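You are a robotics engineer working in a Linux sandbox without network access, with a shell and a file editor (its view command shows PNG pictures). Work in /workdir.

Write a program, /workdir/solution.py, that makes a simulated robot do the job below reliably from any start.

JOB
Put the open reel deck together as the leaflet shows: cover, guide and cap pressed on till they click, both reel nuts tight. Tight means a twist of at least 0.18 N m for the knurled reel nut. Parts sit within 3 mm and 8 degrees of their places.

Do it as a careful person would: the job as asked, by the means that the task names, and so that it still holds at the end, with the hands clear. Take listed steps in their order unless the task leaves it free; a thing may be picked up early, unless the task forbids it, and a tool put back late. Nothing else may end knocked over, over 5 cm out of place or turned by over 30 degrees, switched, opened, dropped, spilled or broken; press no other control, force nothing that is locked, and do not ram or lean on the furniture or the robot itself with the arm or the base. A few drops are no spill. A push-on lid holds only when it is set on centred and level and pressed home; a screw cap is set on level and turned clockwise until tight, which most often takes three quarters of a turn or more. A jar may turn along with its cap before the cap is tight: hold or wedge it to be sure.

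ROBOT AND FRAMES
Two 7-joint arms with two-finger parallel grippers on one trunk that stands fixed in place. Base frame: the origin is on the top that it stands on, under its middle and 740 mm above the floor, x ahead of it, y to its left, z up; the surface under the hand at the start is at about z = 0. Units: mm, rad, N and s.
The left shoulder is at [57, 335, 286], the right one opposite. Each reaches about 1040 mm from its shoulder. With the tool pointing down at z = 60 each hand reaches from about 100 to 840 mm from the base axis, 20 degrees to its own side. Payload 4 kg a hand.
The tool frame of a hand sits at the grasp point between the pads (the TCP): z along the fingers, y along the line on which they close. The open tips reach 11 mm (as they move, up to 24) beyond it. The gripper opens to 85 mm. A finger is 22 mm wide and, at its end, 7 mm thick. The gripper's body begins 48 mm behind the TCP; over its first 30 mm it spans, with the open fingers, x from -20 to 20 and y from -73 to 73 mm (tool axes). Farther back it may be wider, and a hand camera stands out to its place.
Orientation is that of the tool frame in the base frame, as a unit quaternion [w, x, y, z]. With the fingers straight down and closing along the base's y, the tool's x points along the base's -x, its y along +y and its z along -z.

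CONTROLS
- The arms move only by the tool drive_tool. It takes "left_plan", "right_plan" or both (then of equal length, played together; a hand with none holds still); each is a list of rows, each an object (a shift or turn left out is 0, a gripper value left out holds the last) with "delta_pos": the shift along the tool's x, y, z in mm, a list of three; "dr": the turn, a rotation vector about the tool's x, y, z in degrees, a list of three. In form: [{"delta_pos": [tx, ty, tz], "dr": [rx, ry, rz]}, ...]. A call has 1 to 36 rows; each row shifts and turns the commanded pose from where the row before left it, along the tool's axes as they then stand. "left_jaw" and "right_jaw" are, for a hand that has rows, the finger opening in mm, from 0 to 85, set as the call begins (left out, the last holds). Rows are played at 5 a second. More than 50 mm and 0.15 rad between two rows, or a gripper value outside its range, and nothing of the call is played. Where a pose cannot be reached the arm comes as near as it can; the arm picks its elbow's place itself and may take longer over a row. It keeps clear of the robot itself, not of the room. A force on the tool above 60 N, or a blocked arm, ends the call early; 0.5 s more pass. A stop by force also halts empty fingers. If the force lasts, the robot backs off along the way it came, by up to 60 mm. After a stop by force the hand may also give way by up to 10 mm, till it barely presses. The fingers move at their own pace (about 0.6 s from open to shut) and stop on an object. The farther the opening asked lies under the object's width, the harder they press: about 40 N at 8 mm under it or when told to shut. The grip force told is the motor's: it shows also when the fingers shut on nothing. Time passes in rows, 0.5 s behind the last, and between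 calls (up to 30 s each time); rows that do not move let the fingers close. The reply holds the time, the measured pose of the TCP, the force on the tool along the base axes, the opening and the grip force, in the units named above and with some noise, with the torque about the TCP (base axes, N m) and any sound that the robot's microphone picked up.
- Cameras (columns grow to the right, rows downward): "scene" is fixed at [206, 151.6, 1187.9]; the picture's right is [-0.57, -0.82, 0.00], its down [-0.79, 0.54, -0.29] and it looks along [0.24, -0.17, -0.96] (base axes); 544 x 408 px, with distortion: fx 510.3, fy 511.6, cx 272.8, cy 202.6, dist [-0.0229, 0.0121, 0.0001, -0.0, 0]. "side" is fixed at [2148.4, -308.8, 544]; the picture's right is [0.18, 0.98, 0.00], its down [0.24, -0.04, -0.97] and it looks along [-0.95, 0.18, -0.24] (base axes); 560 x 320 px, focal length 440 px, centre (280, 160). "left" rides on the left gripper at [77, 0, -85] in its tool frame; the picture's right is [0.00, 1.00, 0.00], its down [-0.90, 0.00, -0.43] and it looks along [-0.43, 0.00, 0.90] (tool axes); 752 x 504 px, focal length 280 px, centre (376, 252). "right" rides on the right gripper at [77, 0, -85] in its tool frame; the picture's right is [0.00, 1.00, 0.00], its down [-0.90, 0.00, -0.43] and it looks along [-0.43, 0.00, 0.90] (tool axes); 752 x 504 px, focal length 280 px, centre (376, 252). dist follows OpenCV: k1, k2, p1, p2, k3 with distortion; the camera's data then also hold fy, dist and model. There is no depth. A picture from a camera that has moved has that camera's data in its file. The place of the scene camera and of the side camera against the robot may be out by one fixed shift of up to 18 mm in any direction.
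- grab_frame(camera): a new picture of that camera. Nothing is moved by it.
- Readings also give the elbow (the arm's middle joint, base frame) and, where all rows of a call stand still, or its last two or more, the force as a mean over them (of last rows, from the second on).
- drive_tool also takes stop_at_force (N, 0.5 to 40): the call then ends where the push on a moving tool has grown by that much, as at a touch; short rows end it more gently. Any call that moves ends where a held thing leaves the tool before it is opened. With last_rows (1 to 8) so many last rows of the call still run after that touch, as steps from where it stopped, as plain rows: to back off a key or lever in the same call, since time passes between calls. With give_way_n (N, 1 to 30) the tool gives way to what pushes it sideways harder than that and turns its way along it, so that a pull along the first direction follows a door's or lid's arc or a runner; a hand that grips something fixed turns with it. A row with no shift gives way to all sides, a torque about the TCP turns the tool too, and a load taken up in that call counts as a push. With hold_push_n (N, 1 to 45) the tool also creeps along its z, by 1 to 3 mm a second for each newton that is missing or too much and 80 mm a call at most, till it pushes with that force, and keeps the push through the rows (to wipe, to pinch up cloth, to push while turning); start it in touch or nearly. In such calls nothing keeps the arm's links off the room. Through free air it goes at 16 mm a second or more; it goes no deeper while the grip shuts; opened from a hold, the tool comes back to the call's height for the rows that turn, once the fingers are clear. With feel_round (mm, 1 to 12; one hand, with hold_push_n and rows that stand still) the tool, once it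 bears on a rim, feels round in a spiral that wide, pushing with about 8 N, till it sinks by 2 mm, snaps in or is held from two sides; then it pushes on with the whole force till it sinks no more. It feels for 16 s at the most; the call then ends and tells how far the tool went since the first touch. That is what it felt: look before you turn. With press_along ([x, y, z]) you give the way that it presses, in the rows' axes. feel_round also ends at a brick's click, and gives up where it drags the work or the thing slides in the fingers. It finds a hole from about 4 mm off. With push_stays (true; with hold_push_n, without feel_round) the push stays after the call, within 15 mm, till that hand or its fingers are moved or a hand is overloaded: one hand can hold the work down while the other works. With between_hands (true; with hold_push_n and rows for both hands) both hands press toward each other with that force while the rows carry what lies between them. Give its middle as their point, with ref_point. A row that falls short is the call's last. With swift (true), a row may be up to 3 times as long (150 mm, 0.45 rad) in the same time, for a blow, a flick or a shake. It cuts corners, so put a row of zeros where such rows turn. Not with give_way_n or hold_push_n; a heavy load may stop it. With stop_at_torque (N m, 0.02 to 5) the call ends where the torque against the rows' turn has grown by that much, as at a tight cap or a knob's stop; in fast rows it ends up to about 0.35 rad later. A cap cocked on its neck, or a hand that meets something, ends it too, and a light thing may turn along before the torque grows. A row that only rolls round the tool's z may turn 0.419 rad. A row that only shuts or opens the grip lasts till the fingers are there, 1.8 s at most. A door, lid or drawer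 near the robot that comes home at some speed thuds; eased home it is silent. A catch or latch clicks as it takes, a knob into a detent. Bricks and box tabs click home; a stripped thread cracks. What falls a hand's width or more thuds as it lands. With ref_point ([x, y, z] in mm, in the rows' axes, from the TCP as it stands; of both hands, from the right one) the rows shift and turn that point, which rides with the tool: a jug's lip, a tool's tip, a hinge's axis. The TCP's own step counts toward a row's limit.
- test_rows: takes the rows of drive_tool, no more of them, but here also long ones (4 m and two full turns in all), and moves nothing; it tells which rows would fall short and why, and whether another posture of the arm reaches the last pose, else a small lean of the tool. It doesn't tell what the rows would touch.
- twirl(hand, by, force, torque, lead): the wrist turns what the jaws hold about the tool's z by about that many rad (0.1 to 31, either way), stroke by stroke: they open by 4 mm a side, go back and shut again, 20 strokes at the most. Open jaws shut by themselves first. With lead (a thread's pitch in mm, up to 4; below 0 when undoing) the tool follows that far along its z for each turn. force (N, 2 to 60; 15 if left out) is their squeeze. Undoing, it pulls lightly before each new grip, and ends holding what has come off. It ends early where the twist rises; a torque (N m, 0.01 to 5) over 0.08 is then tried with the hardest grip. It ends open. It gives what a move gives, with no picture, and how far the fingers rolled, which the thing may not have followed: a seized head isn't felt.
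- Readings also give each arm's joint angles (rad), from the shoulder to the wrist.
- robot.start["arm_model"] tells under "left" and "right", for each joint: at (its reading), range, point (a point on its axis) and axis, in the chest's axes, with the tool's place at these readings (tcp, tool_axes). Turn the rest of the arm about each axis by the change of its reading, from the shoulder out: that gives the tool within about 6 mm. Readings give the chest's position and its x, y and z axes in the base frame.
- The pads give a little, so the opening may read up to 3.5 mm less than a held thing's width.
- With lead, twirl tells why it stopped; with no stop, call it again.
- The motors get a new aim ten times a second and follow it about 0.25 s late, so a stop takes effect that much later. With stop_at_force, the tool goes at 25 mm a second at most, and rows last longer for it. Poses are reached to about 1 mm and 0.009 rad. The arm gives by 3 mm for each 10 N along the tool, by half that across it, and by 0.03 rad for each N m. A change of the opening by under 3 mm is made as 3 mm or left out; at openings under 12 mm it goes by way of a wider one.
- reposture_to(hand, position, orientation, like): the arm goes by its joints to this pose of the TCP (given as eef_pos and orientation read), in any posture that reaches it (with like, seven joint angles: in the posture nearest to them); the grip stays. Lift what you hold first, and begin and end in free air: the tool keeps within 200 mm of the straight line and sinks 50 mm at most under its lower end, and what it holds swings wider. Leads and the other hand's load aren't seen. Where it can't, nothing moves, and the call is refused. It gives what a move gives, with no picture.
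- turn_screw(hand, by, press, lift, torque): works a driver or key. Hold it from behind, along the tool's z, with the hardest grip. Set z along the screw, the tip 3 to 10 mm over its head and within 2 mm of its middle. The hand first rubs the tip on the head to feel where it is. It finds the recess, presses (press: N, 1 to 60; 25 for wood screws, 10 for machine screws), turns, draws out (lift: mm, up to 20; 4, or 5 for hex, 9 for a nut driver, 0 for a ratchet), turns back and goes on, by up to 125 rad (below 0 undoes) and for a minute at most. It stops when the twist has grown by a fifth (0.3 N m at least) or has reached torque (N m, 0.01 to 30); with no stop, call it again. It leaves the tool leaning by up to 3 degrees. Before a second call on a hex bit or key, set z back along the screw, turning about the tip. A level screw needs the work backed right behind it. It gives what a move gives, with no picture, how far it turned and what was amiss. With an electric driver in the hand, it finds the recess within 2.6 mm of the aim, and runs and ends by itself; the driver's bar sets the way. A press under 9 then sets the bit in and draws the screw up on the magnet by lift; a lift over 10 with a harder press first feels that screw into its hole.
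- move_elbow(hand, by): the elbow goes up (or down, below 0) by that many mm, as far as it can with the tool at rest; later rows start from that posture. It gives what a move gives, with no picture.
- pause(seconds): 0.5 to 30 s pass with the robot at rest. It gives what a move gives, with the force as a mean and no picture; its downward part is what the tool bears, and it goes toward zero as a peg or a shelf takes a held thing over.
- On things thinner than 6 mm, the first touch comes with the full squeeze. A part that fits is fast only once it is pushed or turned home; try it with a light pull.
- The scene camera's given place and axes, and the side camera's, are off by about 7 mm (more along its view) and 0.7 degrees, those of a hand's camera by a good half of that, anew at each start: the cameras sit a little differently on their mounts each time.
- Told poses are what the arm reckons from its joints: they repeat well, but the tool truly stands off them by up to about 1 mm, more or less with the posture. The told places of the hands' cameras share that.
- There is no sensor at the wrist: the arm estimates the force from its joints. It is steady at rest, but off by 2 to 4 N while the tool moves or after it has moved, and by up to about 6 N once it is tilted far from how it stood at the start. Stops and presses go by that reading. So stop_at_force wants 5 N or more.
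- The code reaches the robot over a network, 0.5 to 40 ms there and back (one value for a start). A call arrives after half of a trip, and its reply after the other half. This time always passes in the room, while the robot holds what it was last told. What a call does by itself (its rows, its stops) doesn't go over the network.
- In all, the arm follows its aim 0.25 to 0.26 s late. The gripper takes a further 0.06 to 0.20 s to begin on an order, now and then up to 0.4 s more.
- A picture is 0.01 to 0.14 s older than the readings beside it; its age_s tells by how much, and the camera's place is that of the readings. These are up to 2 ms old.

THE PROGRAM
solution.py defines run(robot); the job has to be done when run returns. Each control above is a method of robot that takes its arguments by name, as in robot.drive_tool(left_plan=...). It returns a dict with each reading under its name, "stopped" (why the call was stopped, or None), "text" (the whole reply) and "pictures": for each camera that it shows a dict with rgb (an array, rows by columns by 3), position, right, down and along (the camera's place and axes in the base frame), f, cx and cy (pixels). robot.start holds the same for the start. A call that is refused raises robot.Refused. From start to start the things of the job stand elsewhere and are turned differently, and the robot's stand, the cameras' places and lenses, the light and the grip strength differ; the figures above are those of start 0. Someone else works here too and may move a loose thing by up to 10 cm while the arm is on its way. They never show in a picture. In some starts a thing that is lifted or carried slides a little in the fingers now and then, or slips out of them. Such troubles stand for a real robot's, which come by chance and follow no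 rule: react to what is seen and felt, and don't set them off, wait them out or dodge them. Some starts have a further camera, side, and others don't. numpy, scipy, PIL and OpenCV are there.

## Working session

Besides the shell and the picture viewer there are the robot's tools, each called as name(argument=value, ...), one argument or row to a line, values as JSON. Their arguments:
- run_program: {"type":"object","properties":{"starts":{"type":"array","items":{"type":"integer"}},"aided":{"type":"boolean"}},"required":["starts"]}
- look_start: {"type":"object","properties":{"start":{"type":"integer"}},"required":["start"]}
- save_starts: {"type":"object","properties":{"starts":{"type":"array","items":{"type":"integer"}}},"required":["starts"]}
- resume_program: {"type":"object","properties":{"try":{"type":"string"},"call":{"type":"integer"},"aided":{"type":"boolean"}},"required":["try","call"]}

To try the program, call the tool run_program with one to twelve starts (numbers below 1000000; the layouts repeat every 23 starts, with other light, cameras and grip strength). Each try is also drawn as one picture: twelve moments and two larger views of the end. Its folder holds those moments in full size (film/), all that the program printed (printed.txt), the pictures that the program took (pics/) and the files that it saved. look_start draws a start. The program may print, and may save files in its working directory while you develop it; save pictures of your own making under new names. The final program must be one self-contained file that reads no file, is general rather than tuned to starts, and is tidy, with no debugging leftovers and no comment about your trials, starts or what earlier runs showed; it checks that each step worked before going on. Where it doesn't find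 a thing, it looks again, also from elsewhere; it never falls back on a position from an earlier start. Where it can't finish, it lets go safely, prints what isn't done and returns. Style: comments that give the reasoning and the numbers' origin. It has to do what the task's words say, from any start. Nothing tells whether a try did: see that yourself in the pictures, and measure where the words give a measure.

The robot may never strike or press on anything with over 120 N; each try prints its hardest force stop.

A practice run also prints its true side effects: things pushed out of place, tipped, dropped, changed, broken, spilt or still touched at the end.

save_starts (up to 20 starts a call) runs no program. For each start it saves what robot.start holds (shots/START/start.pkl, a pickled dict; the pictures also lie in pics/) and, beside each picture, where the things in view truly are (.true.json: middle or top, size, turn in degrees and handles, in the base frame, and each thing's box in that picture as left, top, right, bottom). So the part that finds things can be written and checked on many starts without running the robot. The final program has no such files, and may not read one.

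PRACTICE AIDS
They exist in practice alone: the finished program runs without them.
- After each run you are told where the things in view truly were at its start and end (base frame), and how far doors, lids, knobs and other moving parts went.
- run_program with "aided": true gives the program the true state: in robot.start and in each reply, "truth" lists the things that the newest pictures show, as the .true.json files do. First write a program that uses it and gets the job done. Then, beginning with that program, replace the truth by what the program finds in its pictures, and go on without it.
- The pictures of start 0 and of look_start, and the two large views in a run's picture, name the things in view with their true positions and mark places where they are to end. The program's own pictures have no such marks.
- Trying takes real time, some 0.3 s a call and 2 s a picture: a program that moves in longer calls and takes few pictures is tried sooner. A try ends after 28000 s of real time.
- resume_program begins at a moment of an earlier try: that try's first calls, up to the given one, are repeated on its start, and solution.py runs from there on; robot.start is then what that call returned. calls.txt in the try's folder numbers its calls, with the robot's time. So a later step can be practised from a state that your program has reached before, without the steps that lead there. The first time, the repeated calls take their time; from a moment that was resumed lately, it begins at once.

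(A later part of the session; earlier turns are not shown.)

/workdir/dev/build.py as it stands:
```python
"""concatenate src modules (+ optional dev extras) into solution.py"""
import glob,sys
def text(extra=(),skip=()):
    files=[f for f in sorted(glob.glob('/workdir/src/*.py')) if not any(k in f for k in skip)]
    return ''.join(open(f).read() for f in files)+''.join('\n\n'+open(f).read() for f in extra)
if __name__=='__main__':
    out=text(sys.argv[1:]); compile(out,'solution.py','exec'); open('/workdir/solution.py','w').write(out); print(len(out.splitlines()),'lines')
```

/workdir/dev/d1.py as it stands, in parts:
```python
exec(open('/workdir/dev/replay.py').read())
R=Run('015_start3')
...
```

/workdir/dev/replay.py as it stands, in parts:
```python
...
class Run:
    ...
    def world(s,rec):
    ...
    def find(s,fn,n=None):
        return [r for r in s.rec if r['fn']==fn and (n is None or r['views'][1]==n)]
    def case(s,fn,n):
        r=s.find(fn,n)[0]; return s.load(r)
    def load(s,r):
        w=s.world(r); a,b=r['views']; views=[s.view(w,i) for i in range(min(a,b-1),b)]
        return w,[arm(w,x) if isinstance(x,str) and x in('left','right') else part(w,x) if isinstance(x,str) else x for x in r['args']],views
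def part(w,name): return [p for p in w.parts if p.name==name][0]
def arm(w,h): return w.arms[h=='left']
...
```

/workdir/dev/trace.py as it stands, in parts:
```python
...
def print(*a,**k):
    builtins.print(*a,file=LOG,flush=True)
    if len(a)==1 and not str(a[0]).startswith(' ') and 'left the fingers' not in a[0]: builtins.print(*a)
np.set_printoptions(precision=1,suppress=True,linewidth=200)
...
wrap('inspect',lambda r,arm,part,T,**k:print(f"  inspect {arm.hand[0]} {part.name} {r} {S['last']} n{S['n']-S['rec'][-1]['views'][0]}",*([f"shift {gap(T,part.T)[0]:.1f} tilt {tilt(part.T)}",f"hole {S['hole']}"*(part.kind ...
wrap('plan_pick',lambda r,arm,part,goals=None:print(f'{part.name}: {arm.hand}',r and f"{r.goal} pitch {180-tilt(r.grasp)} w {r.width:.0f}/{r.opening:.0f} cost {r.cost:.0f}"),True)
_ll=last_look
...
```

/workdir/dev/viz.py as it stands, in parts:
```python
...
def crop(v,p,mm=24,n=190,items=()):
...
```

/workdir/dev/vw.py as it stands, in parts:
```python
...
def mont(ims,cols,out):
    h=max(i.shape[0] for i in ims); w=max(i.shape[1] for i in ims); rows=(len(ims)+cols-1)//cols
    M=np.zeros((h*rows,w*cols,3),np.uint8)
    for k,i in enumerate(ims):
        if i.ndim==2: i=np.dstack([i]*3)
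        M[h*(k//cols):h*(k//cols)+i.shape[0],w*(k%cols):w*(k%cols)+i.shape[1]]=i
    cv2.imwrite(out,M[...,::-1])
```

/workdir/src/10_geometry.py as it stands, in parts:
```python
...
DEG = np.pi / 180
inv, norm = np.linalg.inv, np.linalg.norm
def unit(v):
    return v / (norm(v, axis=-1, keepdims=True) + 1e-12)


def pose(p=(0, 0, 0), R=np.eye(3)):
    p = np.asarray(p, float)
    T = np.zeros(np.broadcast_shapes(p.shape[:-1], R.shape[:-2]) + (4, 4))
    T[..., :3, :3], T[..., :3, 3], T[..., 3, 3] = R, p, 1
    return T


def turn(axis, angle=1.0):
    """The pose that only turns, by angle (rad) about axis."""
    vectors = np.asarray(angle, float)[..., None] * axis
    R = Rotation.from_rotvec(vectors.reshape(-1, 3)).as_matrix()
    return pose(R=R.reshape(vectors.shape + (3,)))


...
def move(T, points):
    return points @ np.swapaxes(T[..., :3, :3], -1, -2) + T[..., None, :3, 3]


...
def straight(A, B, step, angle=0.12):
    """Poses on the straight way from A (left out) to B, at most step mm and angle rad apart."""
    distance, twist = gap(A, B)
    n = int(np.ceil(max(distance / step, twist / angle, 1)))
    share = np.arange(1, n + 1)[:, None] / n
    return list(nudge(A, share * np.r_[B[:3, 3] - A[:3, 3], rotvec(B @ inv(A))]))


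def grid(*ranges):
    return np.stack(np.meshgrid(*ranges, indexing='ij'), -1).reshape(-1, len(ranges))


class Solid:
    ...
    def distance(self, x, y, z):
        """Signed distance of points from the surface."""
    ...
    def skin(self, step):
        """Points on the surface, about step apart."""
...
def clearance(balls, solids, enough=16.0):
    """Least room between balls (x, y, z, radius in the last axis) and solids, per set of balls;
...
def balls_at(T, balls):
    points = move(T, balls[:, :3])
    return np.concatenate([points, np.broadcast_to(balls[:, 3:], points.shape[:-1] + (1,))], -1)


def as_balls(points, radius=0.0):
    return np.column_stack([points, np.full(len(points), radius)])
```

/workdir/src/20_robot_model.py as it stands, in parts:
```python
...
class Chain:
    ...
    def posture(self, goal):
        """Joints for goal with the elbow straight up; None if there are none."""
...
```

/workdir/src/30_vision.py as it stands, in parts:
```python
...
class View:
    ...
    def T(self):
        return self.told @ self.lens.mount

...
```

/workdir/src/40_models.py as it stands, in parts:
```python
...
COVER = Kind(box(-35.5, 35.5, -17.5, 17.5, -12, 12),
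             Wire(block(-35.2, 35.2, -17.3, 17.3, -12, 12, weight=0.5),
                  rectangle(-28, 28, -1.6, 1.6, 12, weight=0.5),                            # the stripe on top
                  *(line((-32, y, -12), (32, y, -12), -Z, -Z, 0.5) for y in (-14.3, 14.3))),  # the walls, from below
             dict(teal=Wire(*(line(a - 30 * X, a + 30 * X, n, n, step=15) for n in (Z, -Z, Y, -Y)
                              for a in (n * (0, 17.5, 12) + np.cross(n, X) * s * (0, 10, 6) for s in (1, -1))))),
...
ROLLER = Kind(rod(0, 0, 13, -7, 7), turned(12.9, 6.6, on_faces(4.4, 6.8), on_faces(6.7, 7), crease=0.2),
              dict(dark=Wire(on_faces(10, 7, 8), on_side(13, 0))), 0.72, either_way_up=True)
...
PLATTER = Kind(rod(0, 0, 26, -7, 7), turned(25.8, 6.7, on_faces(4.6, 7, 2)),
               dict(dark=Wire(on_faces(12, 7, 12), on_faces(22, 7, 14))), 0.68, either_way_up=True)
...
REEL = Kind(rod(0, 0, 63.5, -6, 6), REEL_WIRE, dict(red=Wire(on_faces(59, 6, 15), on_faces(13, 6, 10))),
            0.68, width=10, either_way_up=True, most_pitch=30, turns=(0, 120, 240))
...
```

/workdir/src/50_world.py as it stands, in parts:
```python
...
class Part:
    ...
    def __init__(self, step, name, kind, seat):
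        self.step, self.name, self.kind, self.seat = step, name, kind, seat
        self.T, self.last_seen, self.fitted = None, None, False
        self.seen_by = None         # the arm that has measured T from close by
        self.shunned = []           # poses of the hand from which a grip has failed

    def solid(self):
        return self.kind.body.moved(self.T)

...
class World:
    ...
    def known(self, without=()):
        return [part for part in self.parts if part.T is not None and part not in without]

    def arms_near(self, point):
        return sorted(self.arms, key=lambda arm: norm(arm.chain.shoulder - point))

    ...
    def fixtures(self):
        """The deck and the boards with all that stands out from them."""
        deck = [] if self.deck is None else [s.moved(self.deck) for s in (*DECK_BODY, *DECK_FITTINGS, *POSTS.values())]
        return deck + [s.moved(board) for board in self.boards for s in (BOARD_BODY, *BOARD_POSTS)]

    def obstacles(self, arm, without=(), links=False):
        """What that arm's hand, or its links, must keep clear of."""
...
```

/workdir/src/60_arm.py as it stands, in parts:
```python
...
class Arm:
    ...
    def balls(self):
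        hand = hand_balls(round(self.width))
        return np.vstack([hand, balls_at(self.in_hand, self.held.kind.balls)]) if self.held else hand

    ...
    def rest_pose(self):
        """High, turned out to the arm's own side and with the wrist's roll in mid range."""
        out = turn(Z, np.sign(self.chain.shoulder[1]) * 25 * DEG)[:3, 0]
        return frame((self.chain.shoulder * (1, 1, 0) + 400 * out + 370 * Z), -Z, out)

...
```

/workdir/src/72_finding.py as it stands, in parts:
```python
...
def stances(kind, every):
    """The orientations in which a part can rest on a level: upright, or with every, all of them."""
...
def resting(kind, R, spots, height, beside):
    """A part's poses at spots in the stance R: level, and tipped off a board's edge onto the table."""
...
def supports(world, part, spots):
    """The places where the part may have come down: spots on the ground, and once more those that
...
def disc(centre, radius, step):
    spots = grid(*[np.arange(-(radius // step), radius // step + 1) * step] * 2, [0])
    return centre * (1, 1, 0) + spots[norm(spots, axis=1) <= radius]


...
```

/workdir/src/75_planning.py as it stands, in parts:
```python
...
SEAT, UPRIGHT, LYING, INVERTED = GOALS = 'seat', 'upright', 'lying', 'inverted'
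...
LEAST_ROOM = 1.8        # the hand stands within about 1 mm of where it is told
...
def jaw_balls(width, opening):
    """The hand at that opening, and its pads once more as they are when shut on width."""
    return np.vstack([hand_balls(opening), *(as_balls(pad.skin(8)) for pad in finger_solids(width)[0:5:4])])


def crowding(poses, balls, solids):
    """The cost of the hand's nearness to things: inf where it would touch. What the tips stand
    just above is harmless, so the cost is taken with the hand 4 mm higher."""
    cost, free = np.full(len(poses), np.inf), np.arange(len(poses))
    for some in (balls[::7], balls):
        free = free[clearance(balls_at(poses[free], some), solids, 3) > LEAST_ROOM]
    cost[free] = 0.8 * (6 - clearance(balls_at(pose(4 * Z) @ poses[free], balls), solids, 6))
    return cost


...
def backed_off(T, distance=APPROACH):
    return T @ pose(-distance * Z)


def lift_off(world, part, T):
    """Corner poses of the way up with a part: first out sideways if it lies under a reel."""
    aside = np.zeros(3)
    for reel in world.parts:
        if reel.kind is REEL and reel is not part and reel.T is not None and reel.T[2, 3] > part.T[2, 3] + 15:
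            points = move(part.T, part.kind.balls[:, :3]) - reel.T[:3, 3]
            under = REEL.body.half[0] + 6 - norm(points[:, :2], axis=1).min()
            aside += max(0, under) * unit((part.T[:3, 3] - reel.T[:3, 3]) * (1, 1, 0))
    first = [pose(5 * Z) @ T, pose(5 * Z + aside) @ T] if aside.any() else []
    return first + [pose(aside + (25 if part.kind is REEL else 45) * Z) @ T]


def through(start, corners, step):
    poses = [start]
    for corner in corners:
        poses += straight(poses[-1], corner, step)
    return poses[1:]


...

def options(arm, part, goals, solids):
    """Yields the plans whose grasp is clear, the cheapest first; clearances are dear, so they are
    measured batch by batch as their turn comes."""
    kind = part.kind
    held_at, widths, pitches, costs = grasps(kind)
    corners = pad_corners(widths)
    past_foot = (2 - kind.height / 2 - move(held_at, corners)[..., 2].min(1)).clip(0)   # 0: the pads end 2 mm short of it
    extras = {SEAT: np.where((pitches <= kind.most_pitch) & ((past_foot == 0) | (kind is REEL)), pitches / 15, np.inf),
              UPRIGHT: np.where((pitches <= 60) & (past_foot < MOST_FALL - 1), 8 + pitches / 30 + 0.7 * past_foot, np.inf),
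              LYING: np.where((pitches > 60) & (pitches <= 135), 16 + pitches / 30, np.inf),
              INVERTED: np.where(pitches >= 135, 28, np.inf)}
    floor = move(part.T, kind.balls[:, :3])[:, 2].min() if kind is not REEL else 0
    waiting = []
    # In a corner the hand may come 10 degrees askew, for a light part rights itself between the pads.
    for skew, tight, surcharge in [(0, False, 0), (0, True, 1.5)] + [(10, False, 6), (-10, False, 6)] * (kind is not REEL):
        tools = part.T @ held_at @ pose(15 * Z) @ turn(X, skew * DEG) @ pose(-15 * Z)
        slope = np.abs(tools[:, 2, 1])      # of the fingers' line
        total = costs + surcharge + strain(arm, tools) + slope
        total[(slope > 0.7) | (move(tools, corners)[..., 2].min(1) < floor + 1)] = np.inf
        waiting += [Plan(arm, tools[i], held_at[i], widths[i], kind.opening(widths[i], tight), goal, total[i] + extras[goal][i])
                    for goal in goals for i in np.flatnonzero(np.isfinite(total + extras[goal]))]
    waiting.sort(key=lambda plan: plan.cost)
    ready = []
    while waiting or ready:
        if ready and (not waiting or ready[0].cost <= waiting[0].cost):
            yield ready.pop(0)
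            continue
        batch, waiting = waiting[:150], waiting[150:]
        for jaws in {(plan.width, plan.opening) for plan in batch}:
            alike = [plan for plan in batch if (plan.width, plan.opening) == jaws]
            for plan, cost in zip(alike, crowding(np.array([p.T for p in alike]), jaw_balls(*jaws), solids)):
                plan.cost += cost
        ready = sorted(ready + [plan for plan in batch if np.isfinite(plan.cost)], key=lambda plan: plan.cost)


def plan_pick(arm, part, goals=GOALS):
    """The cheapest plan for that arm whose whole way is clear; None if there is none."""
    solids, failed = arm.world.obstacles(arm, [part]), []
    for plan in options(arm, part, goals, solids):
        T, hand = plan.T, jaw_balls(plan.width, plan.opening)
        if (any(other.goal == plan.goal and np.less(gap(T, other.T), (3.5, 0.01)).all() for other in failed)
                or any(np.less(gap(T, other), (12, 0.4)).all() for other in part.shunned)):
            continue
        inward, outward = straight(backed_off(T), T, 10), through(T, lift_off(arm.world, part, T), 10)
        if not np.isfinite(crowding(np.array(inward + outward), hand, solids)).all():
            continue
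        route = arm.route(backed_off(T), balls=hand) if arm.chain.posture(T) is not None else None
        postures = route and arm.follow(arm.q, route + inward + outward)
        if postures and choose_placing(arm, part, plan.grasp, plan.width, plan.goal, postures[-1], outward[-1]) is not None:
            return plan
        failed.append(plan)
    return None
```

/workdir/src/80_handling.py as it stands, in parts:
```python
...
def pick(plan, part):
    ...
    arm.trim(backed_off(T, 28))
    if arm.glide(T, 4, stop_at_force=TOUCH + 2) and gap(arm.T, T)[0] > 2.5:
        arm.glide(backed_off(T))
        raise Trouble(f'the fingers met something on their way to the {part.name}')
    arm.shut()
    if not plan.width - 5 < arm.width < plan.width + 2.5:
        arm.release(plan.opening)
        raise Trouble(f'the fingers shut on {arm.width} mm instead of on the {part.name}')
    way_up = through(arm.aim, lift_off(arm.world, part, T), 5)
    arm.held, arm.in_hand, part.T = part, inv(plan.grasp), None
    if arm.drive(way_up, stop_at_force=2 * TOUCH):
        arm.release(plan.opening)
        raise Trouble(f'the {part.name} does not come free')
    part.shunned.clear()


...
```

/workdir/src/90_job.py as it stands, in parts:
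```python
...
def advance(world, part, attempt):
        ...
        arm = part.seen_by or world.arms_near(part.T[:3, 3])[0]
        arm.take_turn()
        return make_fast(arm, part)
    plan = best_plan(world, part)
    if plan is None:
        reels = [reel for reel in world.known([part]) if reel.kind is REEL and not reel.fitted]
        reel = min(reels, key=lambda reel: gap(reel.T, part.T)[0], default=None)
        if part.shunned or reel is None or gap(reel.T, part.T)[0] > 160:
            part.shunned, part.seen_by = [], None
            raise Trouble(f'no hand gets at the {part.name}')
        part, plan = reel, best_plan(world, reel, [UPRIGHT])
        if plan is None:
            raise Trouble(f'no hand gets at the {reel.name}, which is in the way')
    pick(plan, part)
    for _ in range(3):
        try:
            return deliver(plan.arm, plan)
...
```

```bash
cd /workdir; cat > dev/d2.py <<'EOF'
exec(open('/workdir/dev/replay.py').read())
ims=[]
for run,n in (('017_start9',38),('017_start21',53),('017_start9',104)):
    R=Run(run); w,(a,p,T),views=R.case('inspect',n)
    w2,(a2,p2,*_),_=R.load([r for r in R.find('plan_pick') if r['views'][1]>=n][0])
    print(p.name,(inv(w.deck)@p2.T).round(2)[:3].tolist(),[ (inv(w.deck)@b)[:2,3] for b in w.boards])
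    ims+=[crop(v,p2.T[:3,3],130,400,[(p.kind.wire,p2.T,(0,255,0))]) for v in views[:2]]
mont([ims[i] for i in (0,2,4,1,3,5)],3,'v/a.png')
EOF
python3 dev/d2.py
```

```text
pinch roller [[0.64, 0.77, 0.0, 177.91], [-0.77, 0.64, -0.0, -59.81], [-0.0, -0.0, 1.0, -61.25]] [array([-303.36,   20.99]), array([329.28, -46.61])]
pinch roller [[0.02, -0.0, -1.0, 179.9], [0.98, -0.18, 0.02, -114.11], [-0.18, -0.98, 0.0, -54.74]] [array([-348.63,   16.39]), array([286.37,   2.18])]
silver reel [[0.96, 0.27, 0.0, -229.38], [-0.27, 0.96, -0.0, 54.54], [-0.0, -0.0, 1.0, -53.03]] [array([-302.09,   17.44]), array([327.24, -47.66])]
```

View /workdir/v/a.png

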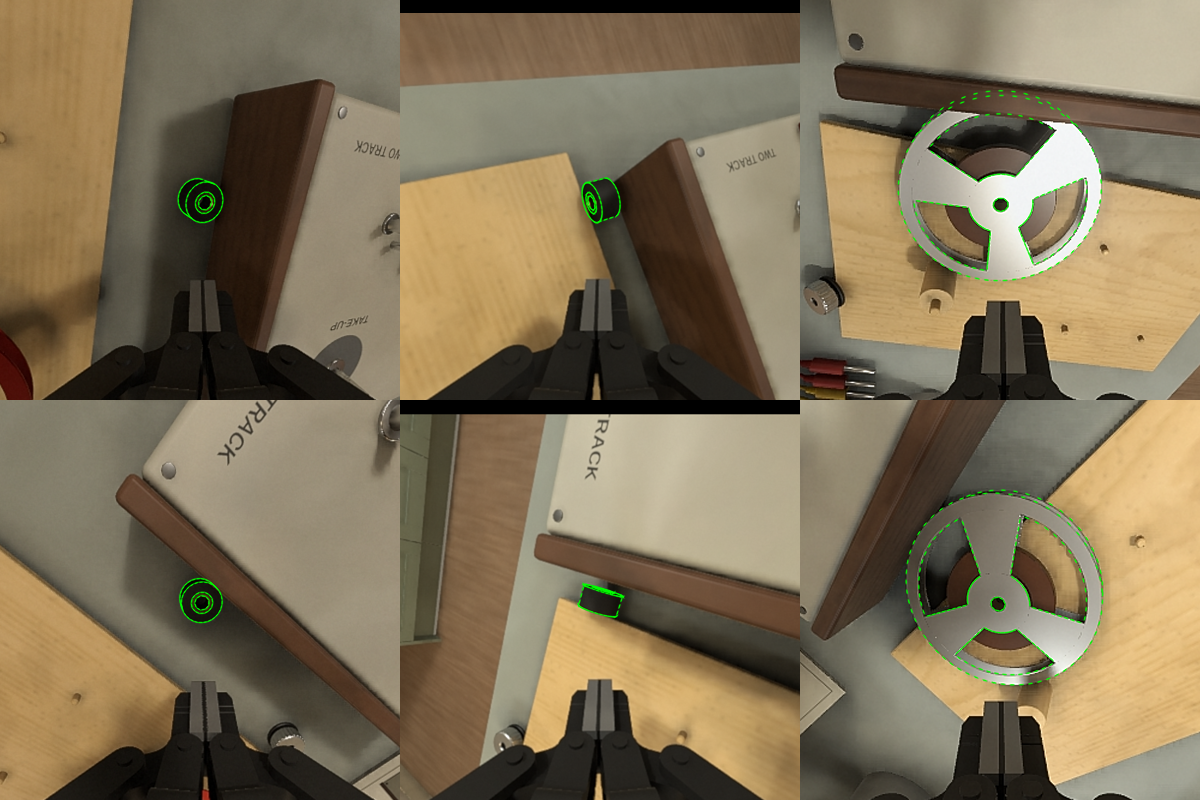

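```bash
cd /workdir; python3 - <<'EOF'
def sub(path,a,b,count=1):
    s=open(path).read(); assert a in s,(path,a); open(path,'w').write(s.replace(a,b,count))
f='src/75_planning.py'
s=open(f).read(); a=s.index('def lift_off'); b=s.index('def through')
s=s[:a]+'''def lift_off(world, part):
    """The shifts at the corners of a part's way up: out sideways if it lies under a reel, 3 mm away
    from what it stands against unless it is on a post, and up till nothing is near it."""
    aside, centre = np.zeros(3), part.T[:3, 3]
    for reel in world.known([part]):
        if reel.kind is REEL and reel.T[2, 3] > centre[2] + 15:
            points = move(part.T, part.kind.balls[:, :3]) - reel.T[:3, 3]
            under = REEL.body.half[0] + 6 - norm(points[:, :2], axis=1).min()
            aside += max(0, under) * unit((centre - reel.T[:3, 3]) * (1, 1, 0))
    solids, heights = world.fixtures() + [other.solid() for other in world.known([part])], np.arange(10, 101, 5)
    play = [0] if min(solid.distance(*centre) for solid in solids) < 3 else [0, -3, 3]
    shifts = (aside + grid(play, play, heights)).reshape(-1, len(heights), 3)
    room = clearance(balls_at(pose(shifts) @ part.T, part.kind.balls), solids, 10)
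    best = room.clip(None, 3).sum(1).argmax()
    height = max([20 if part.kind is REEL else 40, *heights[room[best] < 8]]) + 5
    aside = shifts[best, 0] * (1, 1, 0)
    return pose([5 * Z, 5 * Z + aside, height * Z + aside])


'''+s[b:]
open(f,'w').write(s)
sub(f,'''    solids, failed = arm.world.obstacles(arm, [part]), []
''','''    solids, way_up, failed = arm.world.obstacles(arm, [part]), lift_off(arm.world, part), []
''')
sub(f,'through(T, lift_off(arm.world, part, T), 10)','through(T, way_up @ T, 10)')
sub(f,'''    waiting = []
    # In a corner the hand may come 10 degrees askew, for a light part rights itself between the pads.
    for skew, tight, surcharge in [(0, False, 0), (0, True, 1.5)] + [(10, False, 6), (-10, False, 6)] * (kind is not REEL):
        tools = part.T @ held_at @ pose(15 * Z) @ turn(X, skew * DEG) @ pose(-15 * Z)
''','''    either_end = [part.T, part.T @ turn(X, np.pi)] if kind in (ROLLER, PLATTER) else [part.T]
    # In a corner the hand may come 10 degrees askew, for a light part rights itself between the pads.
    manners = [(0, False, 0), (0, True, 1.5)] + [(10, False, 6), (-10, False, 6)] * (kind is not REEL)
    waiting = []
    for T, (skew, tight, surcharge) in itertools.product(either_end, manners):
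        tools = T @ held_at @ pose(15 * Z) @ turn(X, skew * DEG) @ pose(-15 * Z)
''')
sub(f,'''    extras = {SEAT:''','''    costs = costs + np.where((pitches > 90) & kind.either_way_up, np.inf, 0)
    extras = {SEAT:''')
sub('src/80_handling.py','through(arm.aim, lift_off(arm.world, part, T), 5)','through(arm.aim, lift_off(arm.world, part) @ T, 5)')
EOF
cat > dev/d3.py <<'EOF'
exec(open('/workdir/dev/replay.py').read())
for x in sys.argv[1:]:
    run,n=x.split(':'); n=int(n)
    R=Run(run)
    w,(a,p,*_),_=R.load([r for r in R.find('plan_pick') if r['views'][1]>=n][0])
    t=time.process_time(); r=plan_pick(a,p); print(p.name,a.hand,lift_off(w,p)[-1,:3,3],r and (r.goal,round(np.degrees(np.arccos(-r.grasp[2,2]))),r.opening,round(r.cost,1)),round(time.process_time()-t,1))
EOF
python3 dev/d3.py 017_start9:38 017_start21:53 017_start9:104; cat dev/t13.py dev/all13.sh dev/tworld.py
```

```text
pinch roller left [ 3.  3. 80.] ('seat', 15, np.float64(42.0), np.float64(8.9)) 0.4
pinch roller left [ 0. -3. 80.] None 0.2
silver reel right [ 3. -3. 75.] ('seat', 0, np.int64(17), np.float64(3.1)) 0.1
exec(open('/workdir/dev/viz.py').read()); exec(open('/workdir/dev/fake.py').read()); exec(open('/workdir/dev/tworld.py').read())
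ALL=pickle.load(open('dev/alltruth.pkl','rb'))
for s in map(int,sys.argv[1:]):
    r=Fake(s); TT=ALL[s]; t0=time.time()
    world=World(); world.arms=[Arm(r,h,world) for h in ('right','left')]
    for arm in world.arms: arm.retire()
    world.deck=truth_world(world,TT); L=tget(TT,'reel deck leaflet')
    world.leaflet=pose((*L[0]['centre'][:2],0))@turn(Z,L[0]['yaw']*DEG) if L else world.deck@pose((0,330,-68))
    for a in world.arms: a.deck=world.deck
    out=[]
    for p in world.parts:
        if p.T is None: out.append(p.name+' ?'); continue
        txt=''
        for k in range(5):
            t=time.time()
            arms=sorted(world.arms,key=lambda a:-a.chain.shoulder[1]*(p.T[1,3]-world.deck[1,3])) if k==0 else sorted(world.arms,key=lambda a:a is not pl.arm)
            pl=plan_pick(arms[0],p)
            if pl is None: 
                p2=plan_pick(arms[1],p)
                if p2 and (pl is None or p2.cost<pl.cost): pl=p2
            if pl is None:
                reel=min(world.parts[6:8],key=lambda r:norm(r.T[:3,3]-p.T[:3,3])); rp=(plan_pick(arms[0],reel,[UPRIGHT]) or plan_pick(arms[1],reel,[UPRIGHT])) if norm(reel.T[:3,3]-p.T[:3,3])<140 else None
                if rp is None: txt+=' NONE'; break
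                up=lift_off(world,reel,rp.T)[-1]; reel.T=choose_placing(rp.arm,reel,rp.grasp,rp.width,UPRIGHT,rp.arm.chain.posture(up),up)[0]; txt+=' PARK'; pl=rp; continue
            pitch=np.degrees(np.arccos(np.clip(-pl.grasp[2,2],-1,1))); T=pl.T
            txt+=f' {pl.arm.hand[0]}{pitch:.0f}/{np.degrees(np.arccos(np.clip(-T[2,2],-1,1))):.0f}'+('' if pl.goal==SEAT else pl.goal[0].upper())+('s' if gap(T,p.T@pl.grasp)[1]>0.1 else '')+f' c{pl.cost:.0f}'+(f' t{time.time()-t:.0f}' if time.time()-t>3 else '')
            up=lift_off(world,p,T)[-1]; q=pl.arm.chain.posture(up)
            res=choose_placing(pl.arm,p,pl.grasp,pl.width,pl.goal,q,up) if q is not None else None
            if res is None: txt+=' (noplace)'; p.T=world.deck@p.seat.T; break
            p.T=res[0]
            if pl.goal!=SEAT: fall=move(p.T,p.kind.balls[:,:3])[:,2].min()-68; p.T[2,3]-=fall; txt+=f' f{fall:.0f}'
            if pl.goal==SEAT: break
        out.append(p.name.split()[-1]+txt)
    print(s,' | '.join(out),f'[{time.time()-t0:.0f}s]',flush=True)
cd /workdir; python3 dev/t13.py 0 1 2 3 4 5 6 7 8 9 10 11 > /tmp/a.txt 2>&1 & python3 dev/t13.py 12 13 14 15 16 17 18 19 20 21 22 > /tmp/b.txt 2>&1; wait; cat /tmp/a.txt /tmp/b.txt | sed -E 's/[a-z]+ [lr]0\/[0-9]+ c[0-5] \| //g; s/[a-z]+ [lr](15|30)\/[0-9]+ c[0-7] \| //g'
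def tilted_pose(t,boards):
    """full pose from a truth record; the tilt's direction from the nearest board edge"""
    T=pose(t['centre'])@turn(Z,t.get('yaw',0)*DEG); a=t.get('tilt',0)*DEG
    if a<0.03: return T
    if a>3: return T@turn(X,np.pi)
    B=min(boards,key=lambda B:norm(B[:2,3]-T[:2,3])); l=place(inv(B),*t['centre'])
    out=B[:3,0]*np.sign(l[0]) if abs(l[0])-95>abs(l[1])-155 else B[:3,1]*np.sign(l[1])
    return nudge(T,np.r_[0,0,0,np.cross(Z,out)*a])
def truth_world(world,TT):
    d=[t for t in TT if t['name']=='open reel deck'][0]; D=pose((*d['centre'][:2],68))@turn(Z,d['yaw']*DEG)@pose((0,-1.5,0))
    world.boards=[]
    for n,a in (('silver tape reel',20),('empty red reel',-20)):
        t=[t for t in TT if t['name']==n][0]; world.boards.append(pose((*t['centre'][:2],0))@turn(Z,(t['yaw']+a)*DEG)@pose((0,-75,0)))
    world.parts=[Part(*s) for s in STEPS]
    for p in world.parts:
        c=[t for t in TT if KINDS.get(t['name']) is p.kind]
        if p.kind is REEL: c=[t for t in c if p.name.split()[0] in t['name']]
        c.sort(key=lambda t:place(inv(D),*t['centre'])[0]*p.seat.T[0,3])
        p.T=tilted_pose(c[-1],world.boards) if c else None
    return D
```

```bash
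cd /workdir; python3 - <<'EOF'
def sub(path,a,b,count=1):
    s=open(path).read(); assert a in s,(path,a); open(path,'w').write(s.replace(a,b,count))
f='src/75_planning.py'
sub(f,'''def crowding(poses, balls, solids):''','''def crowding(poses, balls, solids, least=LEAST_ROOM):''')
sub(f,'''solids, 3) > LEAST_ROOM]''','''solids, 3) > least]''')
sub(f,'''jaw_balls(*jaws), solids)):''','''jaw_balls(*jaws), solids, least)):''')
sub(f,'''def options(arm, part, goals, solids):''','''def options(arm, part, goals, solids, least):''')
sub(f,'''    for plan in options(arm, part, goals, solids):''','''    least = 0.2 if part.cornered else LEAST_ROOM     # the fingers go in slowly and stop at a touch
    for plan in options(arm, part, goals, solids, least):''')
sub(f,'''inward + outward), hand, solids)''','''inward + outward), hand, solids, least)''')
sub('src/50_world.py','''        self.shunned = []           # poses of the hand from which a grip has failed
''','''        self.shunned = []           # poses of the hand from which a grip has failed
        self.cornered = False       # whether no grip with the usual room was found
''')
sub('src/80_handling.py','    part.shunned.clear()\n','    part.shunned, part.cornered = [], False\n')
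sub('src/90_job.py',"part.shunned, part.seen_by = [], None","part.shunned, part.seen_by, part.cornered = [], None, True")
EOF
cat > dev/d4.py <<'EOF'
"""Monte Carlo: how often is a fallen part out of reach?"""
exec(open('/workdir/dev/replay.py').read())
import random
rng=np.random.default_rng(int(sys.argv[1])); N=int(sys.argv[2]); stat=collections.Counter(); bad=[]
runs=[Run(r) for r in sys.argv[3:]]
t0=time.time()
while sum(stat.values())<N:
    R=runs[rng.integers(len(runs))]; recs=R.find('plan_pick'); r=recs[rng.integers(len(recs))]
    w=R.world(r); a,p=arm(w,r['args'][0]),part(w,r['args'][1])
    c=p.T[:3,3]+rng.random()*((w.deck@p.seat.T)[:3,3]-p.T[:3,3])+rng.normal(size=3)*15
    S_=stances(p.kind,rng.random()<0.4); Rr=turn(Z,rng.random()*6.28)@S_[rng.integers(len(S_))]
    p.T=None; spots=c[None]*(1,1,0)
    sp,h,b=supports(w,p,spots); k=np.argmax(h)
    T=resting(p.kind,Rr,sp[k:k+1],h[k:k+1],b[k:k+1])[-1]
    solids=w.fixtures()+[o.solid() for o in w.known()]
    dense=as_balls(p.kind.body.skin(3))
    # slide out of penetration, as off a wall
    sh=disc(np.zeros(3),14,2); sh=sh[np.argsort(norm(sh,axis=1))]
    ok=np.flatnonzero(clearance(balls_at(pose(sh)@T,dense),solids,2)>-0.7)
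    if not len(ok): continue
    p.T=pose(sh[ok[0]])@T; p.shunned=[]
    res='none'
    for x in w.arms:
        x.aim=x.T=x.rest_pose(); x.q=x.chain.posture(x.T); x.held=None
    for p.cornered in (False,True):
        if any(plan_pick(x,p) for x in w.arms_near(p.T[:3,3])): res='tight' if p.cornered else 'ok'; break
    stat[res]+=1
    if res!='ok':
        L=inv(w.deck)@p.T; near=min(w.parts[6:8],key=lambda q:norm(q.T[:3,3]-p.T[:3,3]) if q is not p else 1e9)
        print(res,p.name,L[:3,3].round(),'axis',L[:3,2].round(1),'reel',round(norm((near.T-p.T)[:2,3])),'fitted'*near.fitted,flush=True); bad.append((res,R.dir,R.rec.index(r) if 0 else [i for i,q in enumerate(R.rec) if q is r][0],p.T))
print(stat,round(time.time()-t0)); pickle.dump(bad,open(f'/tmp/bad{sys.argv[1]}.pkl','wb'))
EOF
sed -i 's/t=time.process_time(); r=plan_pick(a,p)/t=time.process_time(); r=plan_pick(a,p); p.cornered=not r; r=r or plan_pick(a,p)/' dev/d3.py; python3 dev/d3.py 017_start21:53
export OMP_NUM_THREADS=1; (timeout 500 python3 dev/d4.py 1 250 016_start11 016_start5 > /tmp/a.txt 2>&1 &  timeout 500 python3 dev/d4.py 2 250 017_start9 017_start21 > /tmp/b.txt 2>&1; wait); cat /tmp/a.txt /tmp/b.txt | sort
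```

```text
pinch roller left [ 0. -3. 80.] None 0.7
                                                                                                    ~~~~~~~~^~~~~~~~~~~~
                                                                                                    ~~~~~~~~^~~~~~~~~~~~
    print(res,p.name,L[:3,3].round(),'axis',L[:3,2].round(1),'reel',round(norm((near.T-p.T)[:2,3])),'fitted'*near.fitted,flush=True); bad.append((res,R.dir,R.rec.index(r) if 0 else [i for i,q in enumerate(R.rec) if q is r][0],p.T))
    print(res,p.name,L[:3,3].round(),'axis',L[:3,2].round(1),'reel',round(norm((near.T-p.T)[:2,3])),'fitted'*near.fitted,flush=True); bad.append((res,R.dir,R.rec.index(r) if 0 else [i for i,q in enumerate(R.rec) if q is r][0],p.T))
  File "/workdir/dev/d4.py", line 30, in <module>
  File "/workdir/dev/d4.py", line 30, in <module>
Traceback (most recent call last):
Traceback (most recent call last):
TypeError: can't multiply sequence by non-int of type 'numpy.bool'
TypeError: can't multiply sequence by non-int of type 'numpy.bool'
none head cover [185.  45. -32.] axis [ 0.4 -0.9 -0. ] reel 138 
none head cover [186.  41. -32.] axis [ 0.6 -0.8  0. ] reel 139 
none roller cap [-175.  -36.  -61.] axis [ 0. -0.  1.] reel 180 
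tight roller cap [ 46. -76.   6.] axis [ 0. -0.  1.] reel 287 
```

```bash
cd /workdir; sed -i "s/'fitted'\*near.fitted/'fitted'*bool(near.fitted)/" dev/d4.py
export OMP_NUM_THREADS=1; (timeout 550 python3 dev/d4.py 1 250 016_start11 016_start5 > /tmp/a.txt 2>&1 &  timeout 550 python3 dev/d4.py 2 250 017_start9 017_start21 > /tmp/b.txt 2>&1; wait); cat /tmp/a.txt /tmp/b.txt | sort | sed 's/  */ /g'
```

```text
Counter({'ok': 224, 'none': 17, 'tight': 9}) 112
Counter({'ok': 229, 'none': 18, 'tight': 3}) 88
none head cover [185. 45. -32.] axis [ 0.4 -0.9 -0. ] reel 138 
none head cover [186. 41. -32.] axis [ 0.6 -0.8 0. ] reel 139 
none head cover [196. -7. -47.] axis [-0. 0. -1.] reel 125 
none head cover [218. 31. -47.] axis [ 0. -0. 1.] reel 84 
none pinch roller [ 141. -139. -61.] axis [ 0. -0. 1.] reel 261 
none pinch roller [ 148. -139. -61.] axis [ 0. -0. 1.] reel 257 
none pinch roller [ 149. -139. -55.] axis [-1. 0. 0.] reel 257 
none pinch roller [ 163. -140. -61.] axis [ 0. -0. 1.] reel 251 
none pinch roller [174. -96. -55.] axis [-1. 0.2 0. ] reel 208 
none pinch roller [180. -96. -51.] axis [ 0.6 -0.4 0.7] reel 204 
none pinch roller [183. -44. -55.] axis [-0.6 0.8 0. ] reel 169 
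none pinch roller [189. -82. -55.] axis [-0.6 0.8 0. ] reel 183 
none roller cap [ 8. -79. 6.] axis [ 0. -0. 1.] reel 322 
none roller cap [ 54. -60. 9.] axis [-0.6 -0.8 0. ] reel 291 
none roller cap [ 72. -87. 9.] axis [-0.4 0.9 0. ] reel 291 
none roller cap [-174. -34. -61.] axis [ 0. -0. 1.] reel 178 
none roller cap [-175. -33. -61.] axis [ 0. -0. 1.] reel 177 
none roller cap [-175. -36. -61.] axis [ 0. -0. 1.] reel 180 
none roller cap [-176. -25. -58.] axis [ 0.3 -1. -0. ] reel 171 
none roller cap [-181. -82. -58.] axis [-0.9 -0.5 -0. ] reel 239 
none roller cap [-323. -180. -59.] axis [ 0.6 -0.8 0. ] reel 258 
none roller cap [-45. -77. 7.] axis [ 0. -0. 1.] reel 301 
none supply nut [-126. -13. 14.] axis [ 0.4 -0.9 -0. ] reel 81 fitted
none supply nut [-126. -14. 14.] axis [-0.4 0.9 0. ] reel 81 fitted
none supply nut [-138. 75. 9.] axis [ 0. -0. 1.] reel 64 fitted
none supply nut [-181. 24. -54.] axis [-0.8 -0.6 0. ] reel 104 fitted
none supply platter [-192. 63. -34.] axis [ 0.4 -0.9 -0.2] reel 106 
none supply platter [-274. 16. -33.] axis [-1. -0.1 0. ] reel 91 
none take-up nut [179. 49. -54.] axis [0.1 1. 0. ] reel 99 fitted
none take-up nut [180. 98. -54.] axis [ 0.1 -1. -0. ] reel 112 fitted
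none take-up platter [208. 54. -34.] axis [ 0.5 -0.8 0.2] reel 114 
none take-up platter [250. 19. -33.] axis [-0.8 0.5 0. ] reel 87 
none take-up platter [302. 18. -51.] axis [-0. -0. 1.] reel 78 
none tape guide [-178. 96. -56.] axis [0.2 1. 0. ] reel 116 
none tape guide [-179. -77. -57.] axis [-0.6 -0.8 -0. ] reel 193 
tight pinch roller [ 182. -103. -55.] axis [-0.5 0. 0.8] reel 209 
tight pinch roller [ 184. -105. -55.] axis [-0.6 0. 0.8] reel 210 
tight pinch roller [ 189. -111. -52.] axis [ 0. -0. 1.] reel 212 
tight pinch roller [ 63. -73. 7.] axis [ 0. -0. 1.] reel 291 
tight pinch roller [101. -54. 13.] axis [-0.7 0.8 -0. ] reel 260 
tight roller cap [ 46. -76. 6.] axis [ 0. -0. 1.] reel 287 
tight roller cap [ 90. -47. 9.] axis [-0.1 -1. -0. ] reel 234 
tight supply nut [ 3. 81. 14.] axis [ 0.8 0.6 -0. ] reel 83 fitted
tight supply nut [-104. -35. 8.] axis [-0. -0. 1.] reel 91 fitted
tight supply nut [-94. -23. 8.] axis [-0. -0. 1.] reel 77 fitted
tight take-up nut [140. 1. 14.] axis [-0.3 0.9 0. ] reel 78 fitted
tight take-up nut [181. -33. -48.] axis [0.7 0.6 0.4] reel 131 fitted
```

```bash
cd /workdir; cat > dev/d5.py <<'EOF'
exec(open('/workdir/dev/replay.py').read())
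np.set_printoptions(precision=1)
bad=sum((pickle.load(open(f'/tmp/bad{i}.pkl','rb')) for i in (1,2)),[]); RR={}
for res,d,i,T in bad:
    if res!='none': continue
    R=RR.get(d) or RR.setdefault(d,Run(d.split('/')[-1])); r=R.rec[i]; w=R.world(r); p=part(w,r['args'][1]); p.T=T; p.shunned=[]; p.cornered=True
    for x in w.arms: x.aim=x.T=x.rest_pose(); x.q=x.chain.posture(x.T); x.held=None
    out=[]
    for x in w.arms:
        solids=w.obstacles(x,[p]); o=list(itertools.islice(options(x,p,GOALS,solids,0.2),300)); up=lift_off(w,p)
        way=sum(np.isfinite(crowding(np.array(straight(backed_off(q.T),q.T,10)+through(q.T,up@q.T,10)),jaw_balls(q.width,q.opening),solids,0.2)).all() for q in o[:40])
        out.append((len(o),int(way)))
    reels=[q for q in w.parts[6:8] if not q.fitted and q is not p]; keep=[q.T for q in reels]
    for q in reels: q.T=None
    noreel=any(plan_pick(x,p) for x in w.arms)
    L=inv(w.deck)@T; print(d[-7:],p.name,L[:3,3].round(),L[:3,2],out,'OK without reels'*noreel)
EOF
python3 dev/d5.py | sort -k2 | sed 's/  */ /g'
```

```text
start11 head cover [185. 45. -32.] [ 0.4 -0.9 -0. ] [(0, 0), (0, 0)] 
start11 head cover [186. 41. -32.] [ 0.6 -0.8 0. ] [(0, 0), (0, 0)] 
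start21 head cover [196. -7. -47.] [-0. 0. -1.] [(0, 0), (0, 0)] OK without reels
start21 head cover [218. 31. -47.] [ 0. -0. 1.] [(0, 0), (0, 0)] OK without reels
start21 pinch roller [ 141. -139. -61.] [ 0. -0. 1.] [(0, 0), (0, 0)] 
start21 pinch roller [ 148. -139. -61.] [ 0. -0. 1.] [(0, 0), (0, 0)] 
start21 pinch roller [ 149. -139. -55.] [-1. 0. 0.] [(0, 0), (0, 0)] 
start21 pinch roller [ 163. -140. -61.] [ 0. -0. 1.] [(28, 28), (12, 12)] 
start21 pinch roller [174. -96. -55.] [-1. 0.2 0. ] [(0, 0), (0, 0)] 
start21 pinch roller [180. -96. -51.] [ 0.6 -0.4 0.7] [(0, 0), (0, 0)] 
_start9 pinch roller [183. -44. -55.] [-0.6 0.8 0. ] [(0, 0), (0, 0)] 
_start9 pinch roller [189. -82. -55.] [-0.6 0.8 0. ] [(0, 0), (0, 0)] 
start21 roller cap [ 8. -79. 6.] [ 0. -0. 1.] [(0, 0), (0, 0)] 
_start5 roller cap [ 54. -60. 9.] [-0.6 -0.8 0. ] [(0, 0), (0, 0)] 
_start5 roller cap [ 72. -87. 9.] [-0.4 0.9 0. ] [(0, 0), (0, 0)] 
_start5 roller cap [-174. -34. -61.] [ 0. -0. 1.] [(4, 4), (4, 4)] 
_start5 roller cap [-175. -33. -61.] [ 0. -0. 1.] [(0, 0), (0, 0)] 
_start5 roller cap [-175. -36. -61.] [ 0. -0. 1.] [(4, 4), (4, 4)] 
_start5 roller cap [-176. -25. -58.] [ 0.3 -1. -0. ] [(0, 0), (0, 0)] 
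start21 roller cap [-181. -82. -58.] [-0.9 -0.5 -0. ] [(0, 0), (0, 0)] 
start11 roller cap [-323. -180. -59.] [ 0.6 -0.8 0. ] [(0, 0), (0, 0)] 
_start9 roller cap [-45. -77. 7.] [ 0. -0. 1.] [(20, 0), (20, 0)] 
start11 supply nut [-126. -13. 14.] [ 0.4 -0.9 -0. ] [(0, 0), (0, 0)] 
start11 supply nut [-126. -14. 14.] [-0.4 0.9 0. ] [(1, 1), (0, 0)] 
start21 supply nut [-138. 75. 9.] [ 0. -0. 1.] [(0, 0), (0, 0)] 
_start5 supply nut [-181. 24. -54.] [-0.8 -0.6 0. ] [(0, 0), (0, 0)] 
_start9 supply platter [-192. 63. -34.] [ 0.4 -0.9 -0.2] [(0, 0), (0, 0)] 
_start5 supply platter [-274. 16. -33.] [-1. -0.1 0. ] [(0, 0), (0, 0)] OK without reels
start11 take-up nut [179. 49. -54.] [0.1 1. 0. ] [(0, 0), (0, 0)] 
_start9 take-up nut [180. 98. -54.] [ 0.1 -1. -0. ] [(0, 0), (0, 0)] 
start11 take-up platter [208. 54. -34.] [ 0.5 -0.8 0.2] [(0, 0), (0, 0)] OK without reels
_start5 take-up platter [250. 19. -33.] [-0.8 0.5 0. ] [(0, 0), (0, 0)] OK without reels
start11 take-up platter [302. 18. -51.] [-0. -0. 1.] [(0, 0), (240, 0)] OK without reels
_start9 tape guide [-178. 96. -56.] [0.2 1. 0. ] [(0, 0), (0, 0)] 
start11 tape guide [-179. -77. -57.] [-0.6 -0.8 -0. ] [(0, 0), (0, 0)] 
```

```bash
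cd /workdir; python3 - <<'EOF'
def sub(path,a,b,count=1):
    s=open(path).read(); assert a in s,(path,a); open(path,'w').write(s.replace(a,b,count))
f='src/75_planning.py'
sub(f,'''    either_end = [part.T, part.T @ turn(X, np.pi)] if kind in (ROLLER, PLATTER) else [part.T]
''','''    alike = [part.T, part.T @ turn(X, np.pi)] if kind in (ROLLER, PLATTER) else [part.T]
    if part.cornered and kind not in (COVER, REEL):     # finer steps round its axis
        alike = [T @ turn(Z, degrees * DEG) for T in alike for degrees in (0, 5, 10)]
''')
sub(f,'itertools.product(either_end, manners)','itertools.product(alike, manners)')
s=open(f).read()
s=s.replace("            alike = [plan for plan in batch if (plan.width, plan.opening) == jaws]\n            for plan, cost in zip(alike, crowding(np.array([p.T for p in alike])","            group = [plan for plan in batch if (plan.width, plan.opening) == jaws]\n            for plan, cost in zip(group, crowding(np.array([p.T for p in group])")
open(f,'w').write(s)
s=open('dev/trace.py').read()
s=s.replace(" and 'left the fingers' not in a[0]","")
open('dev/trace.py','w').write(s)
EOF
python3 dev/build.py dev/trace.py
```

```text
1971 lines
```

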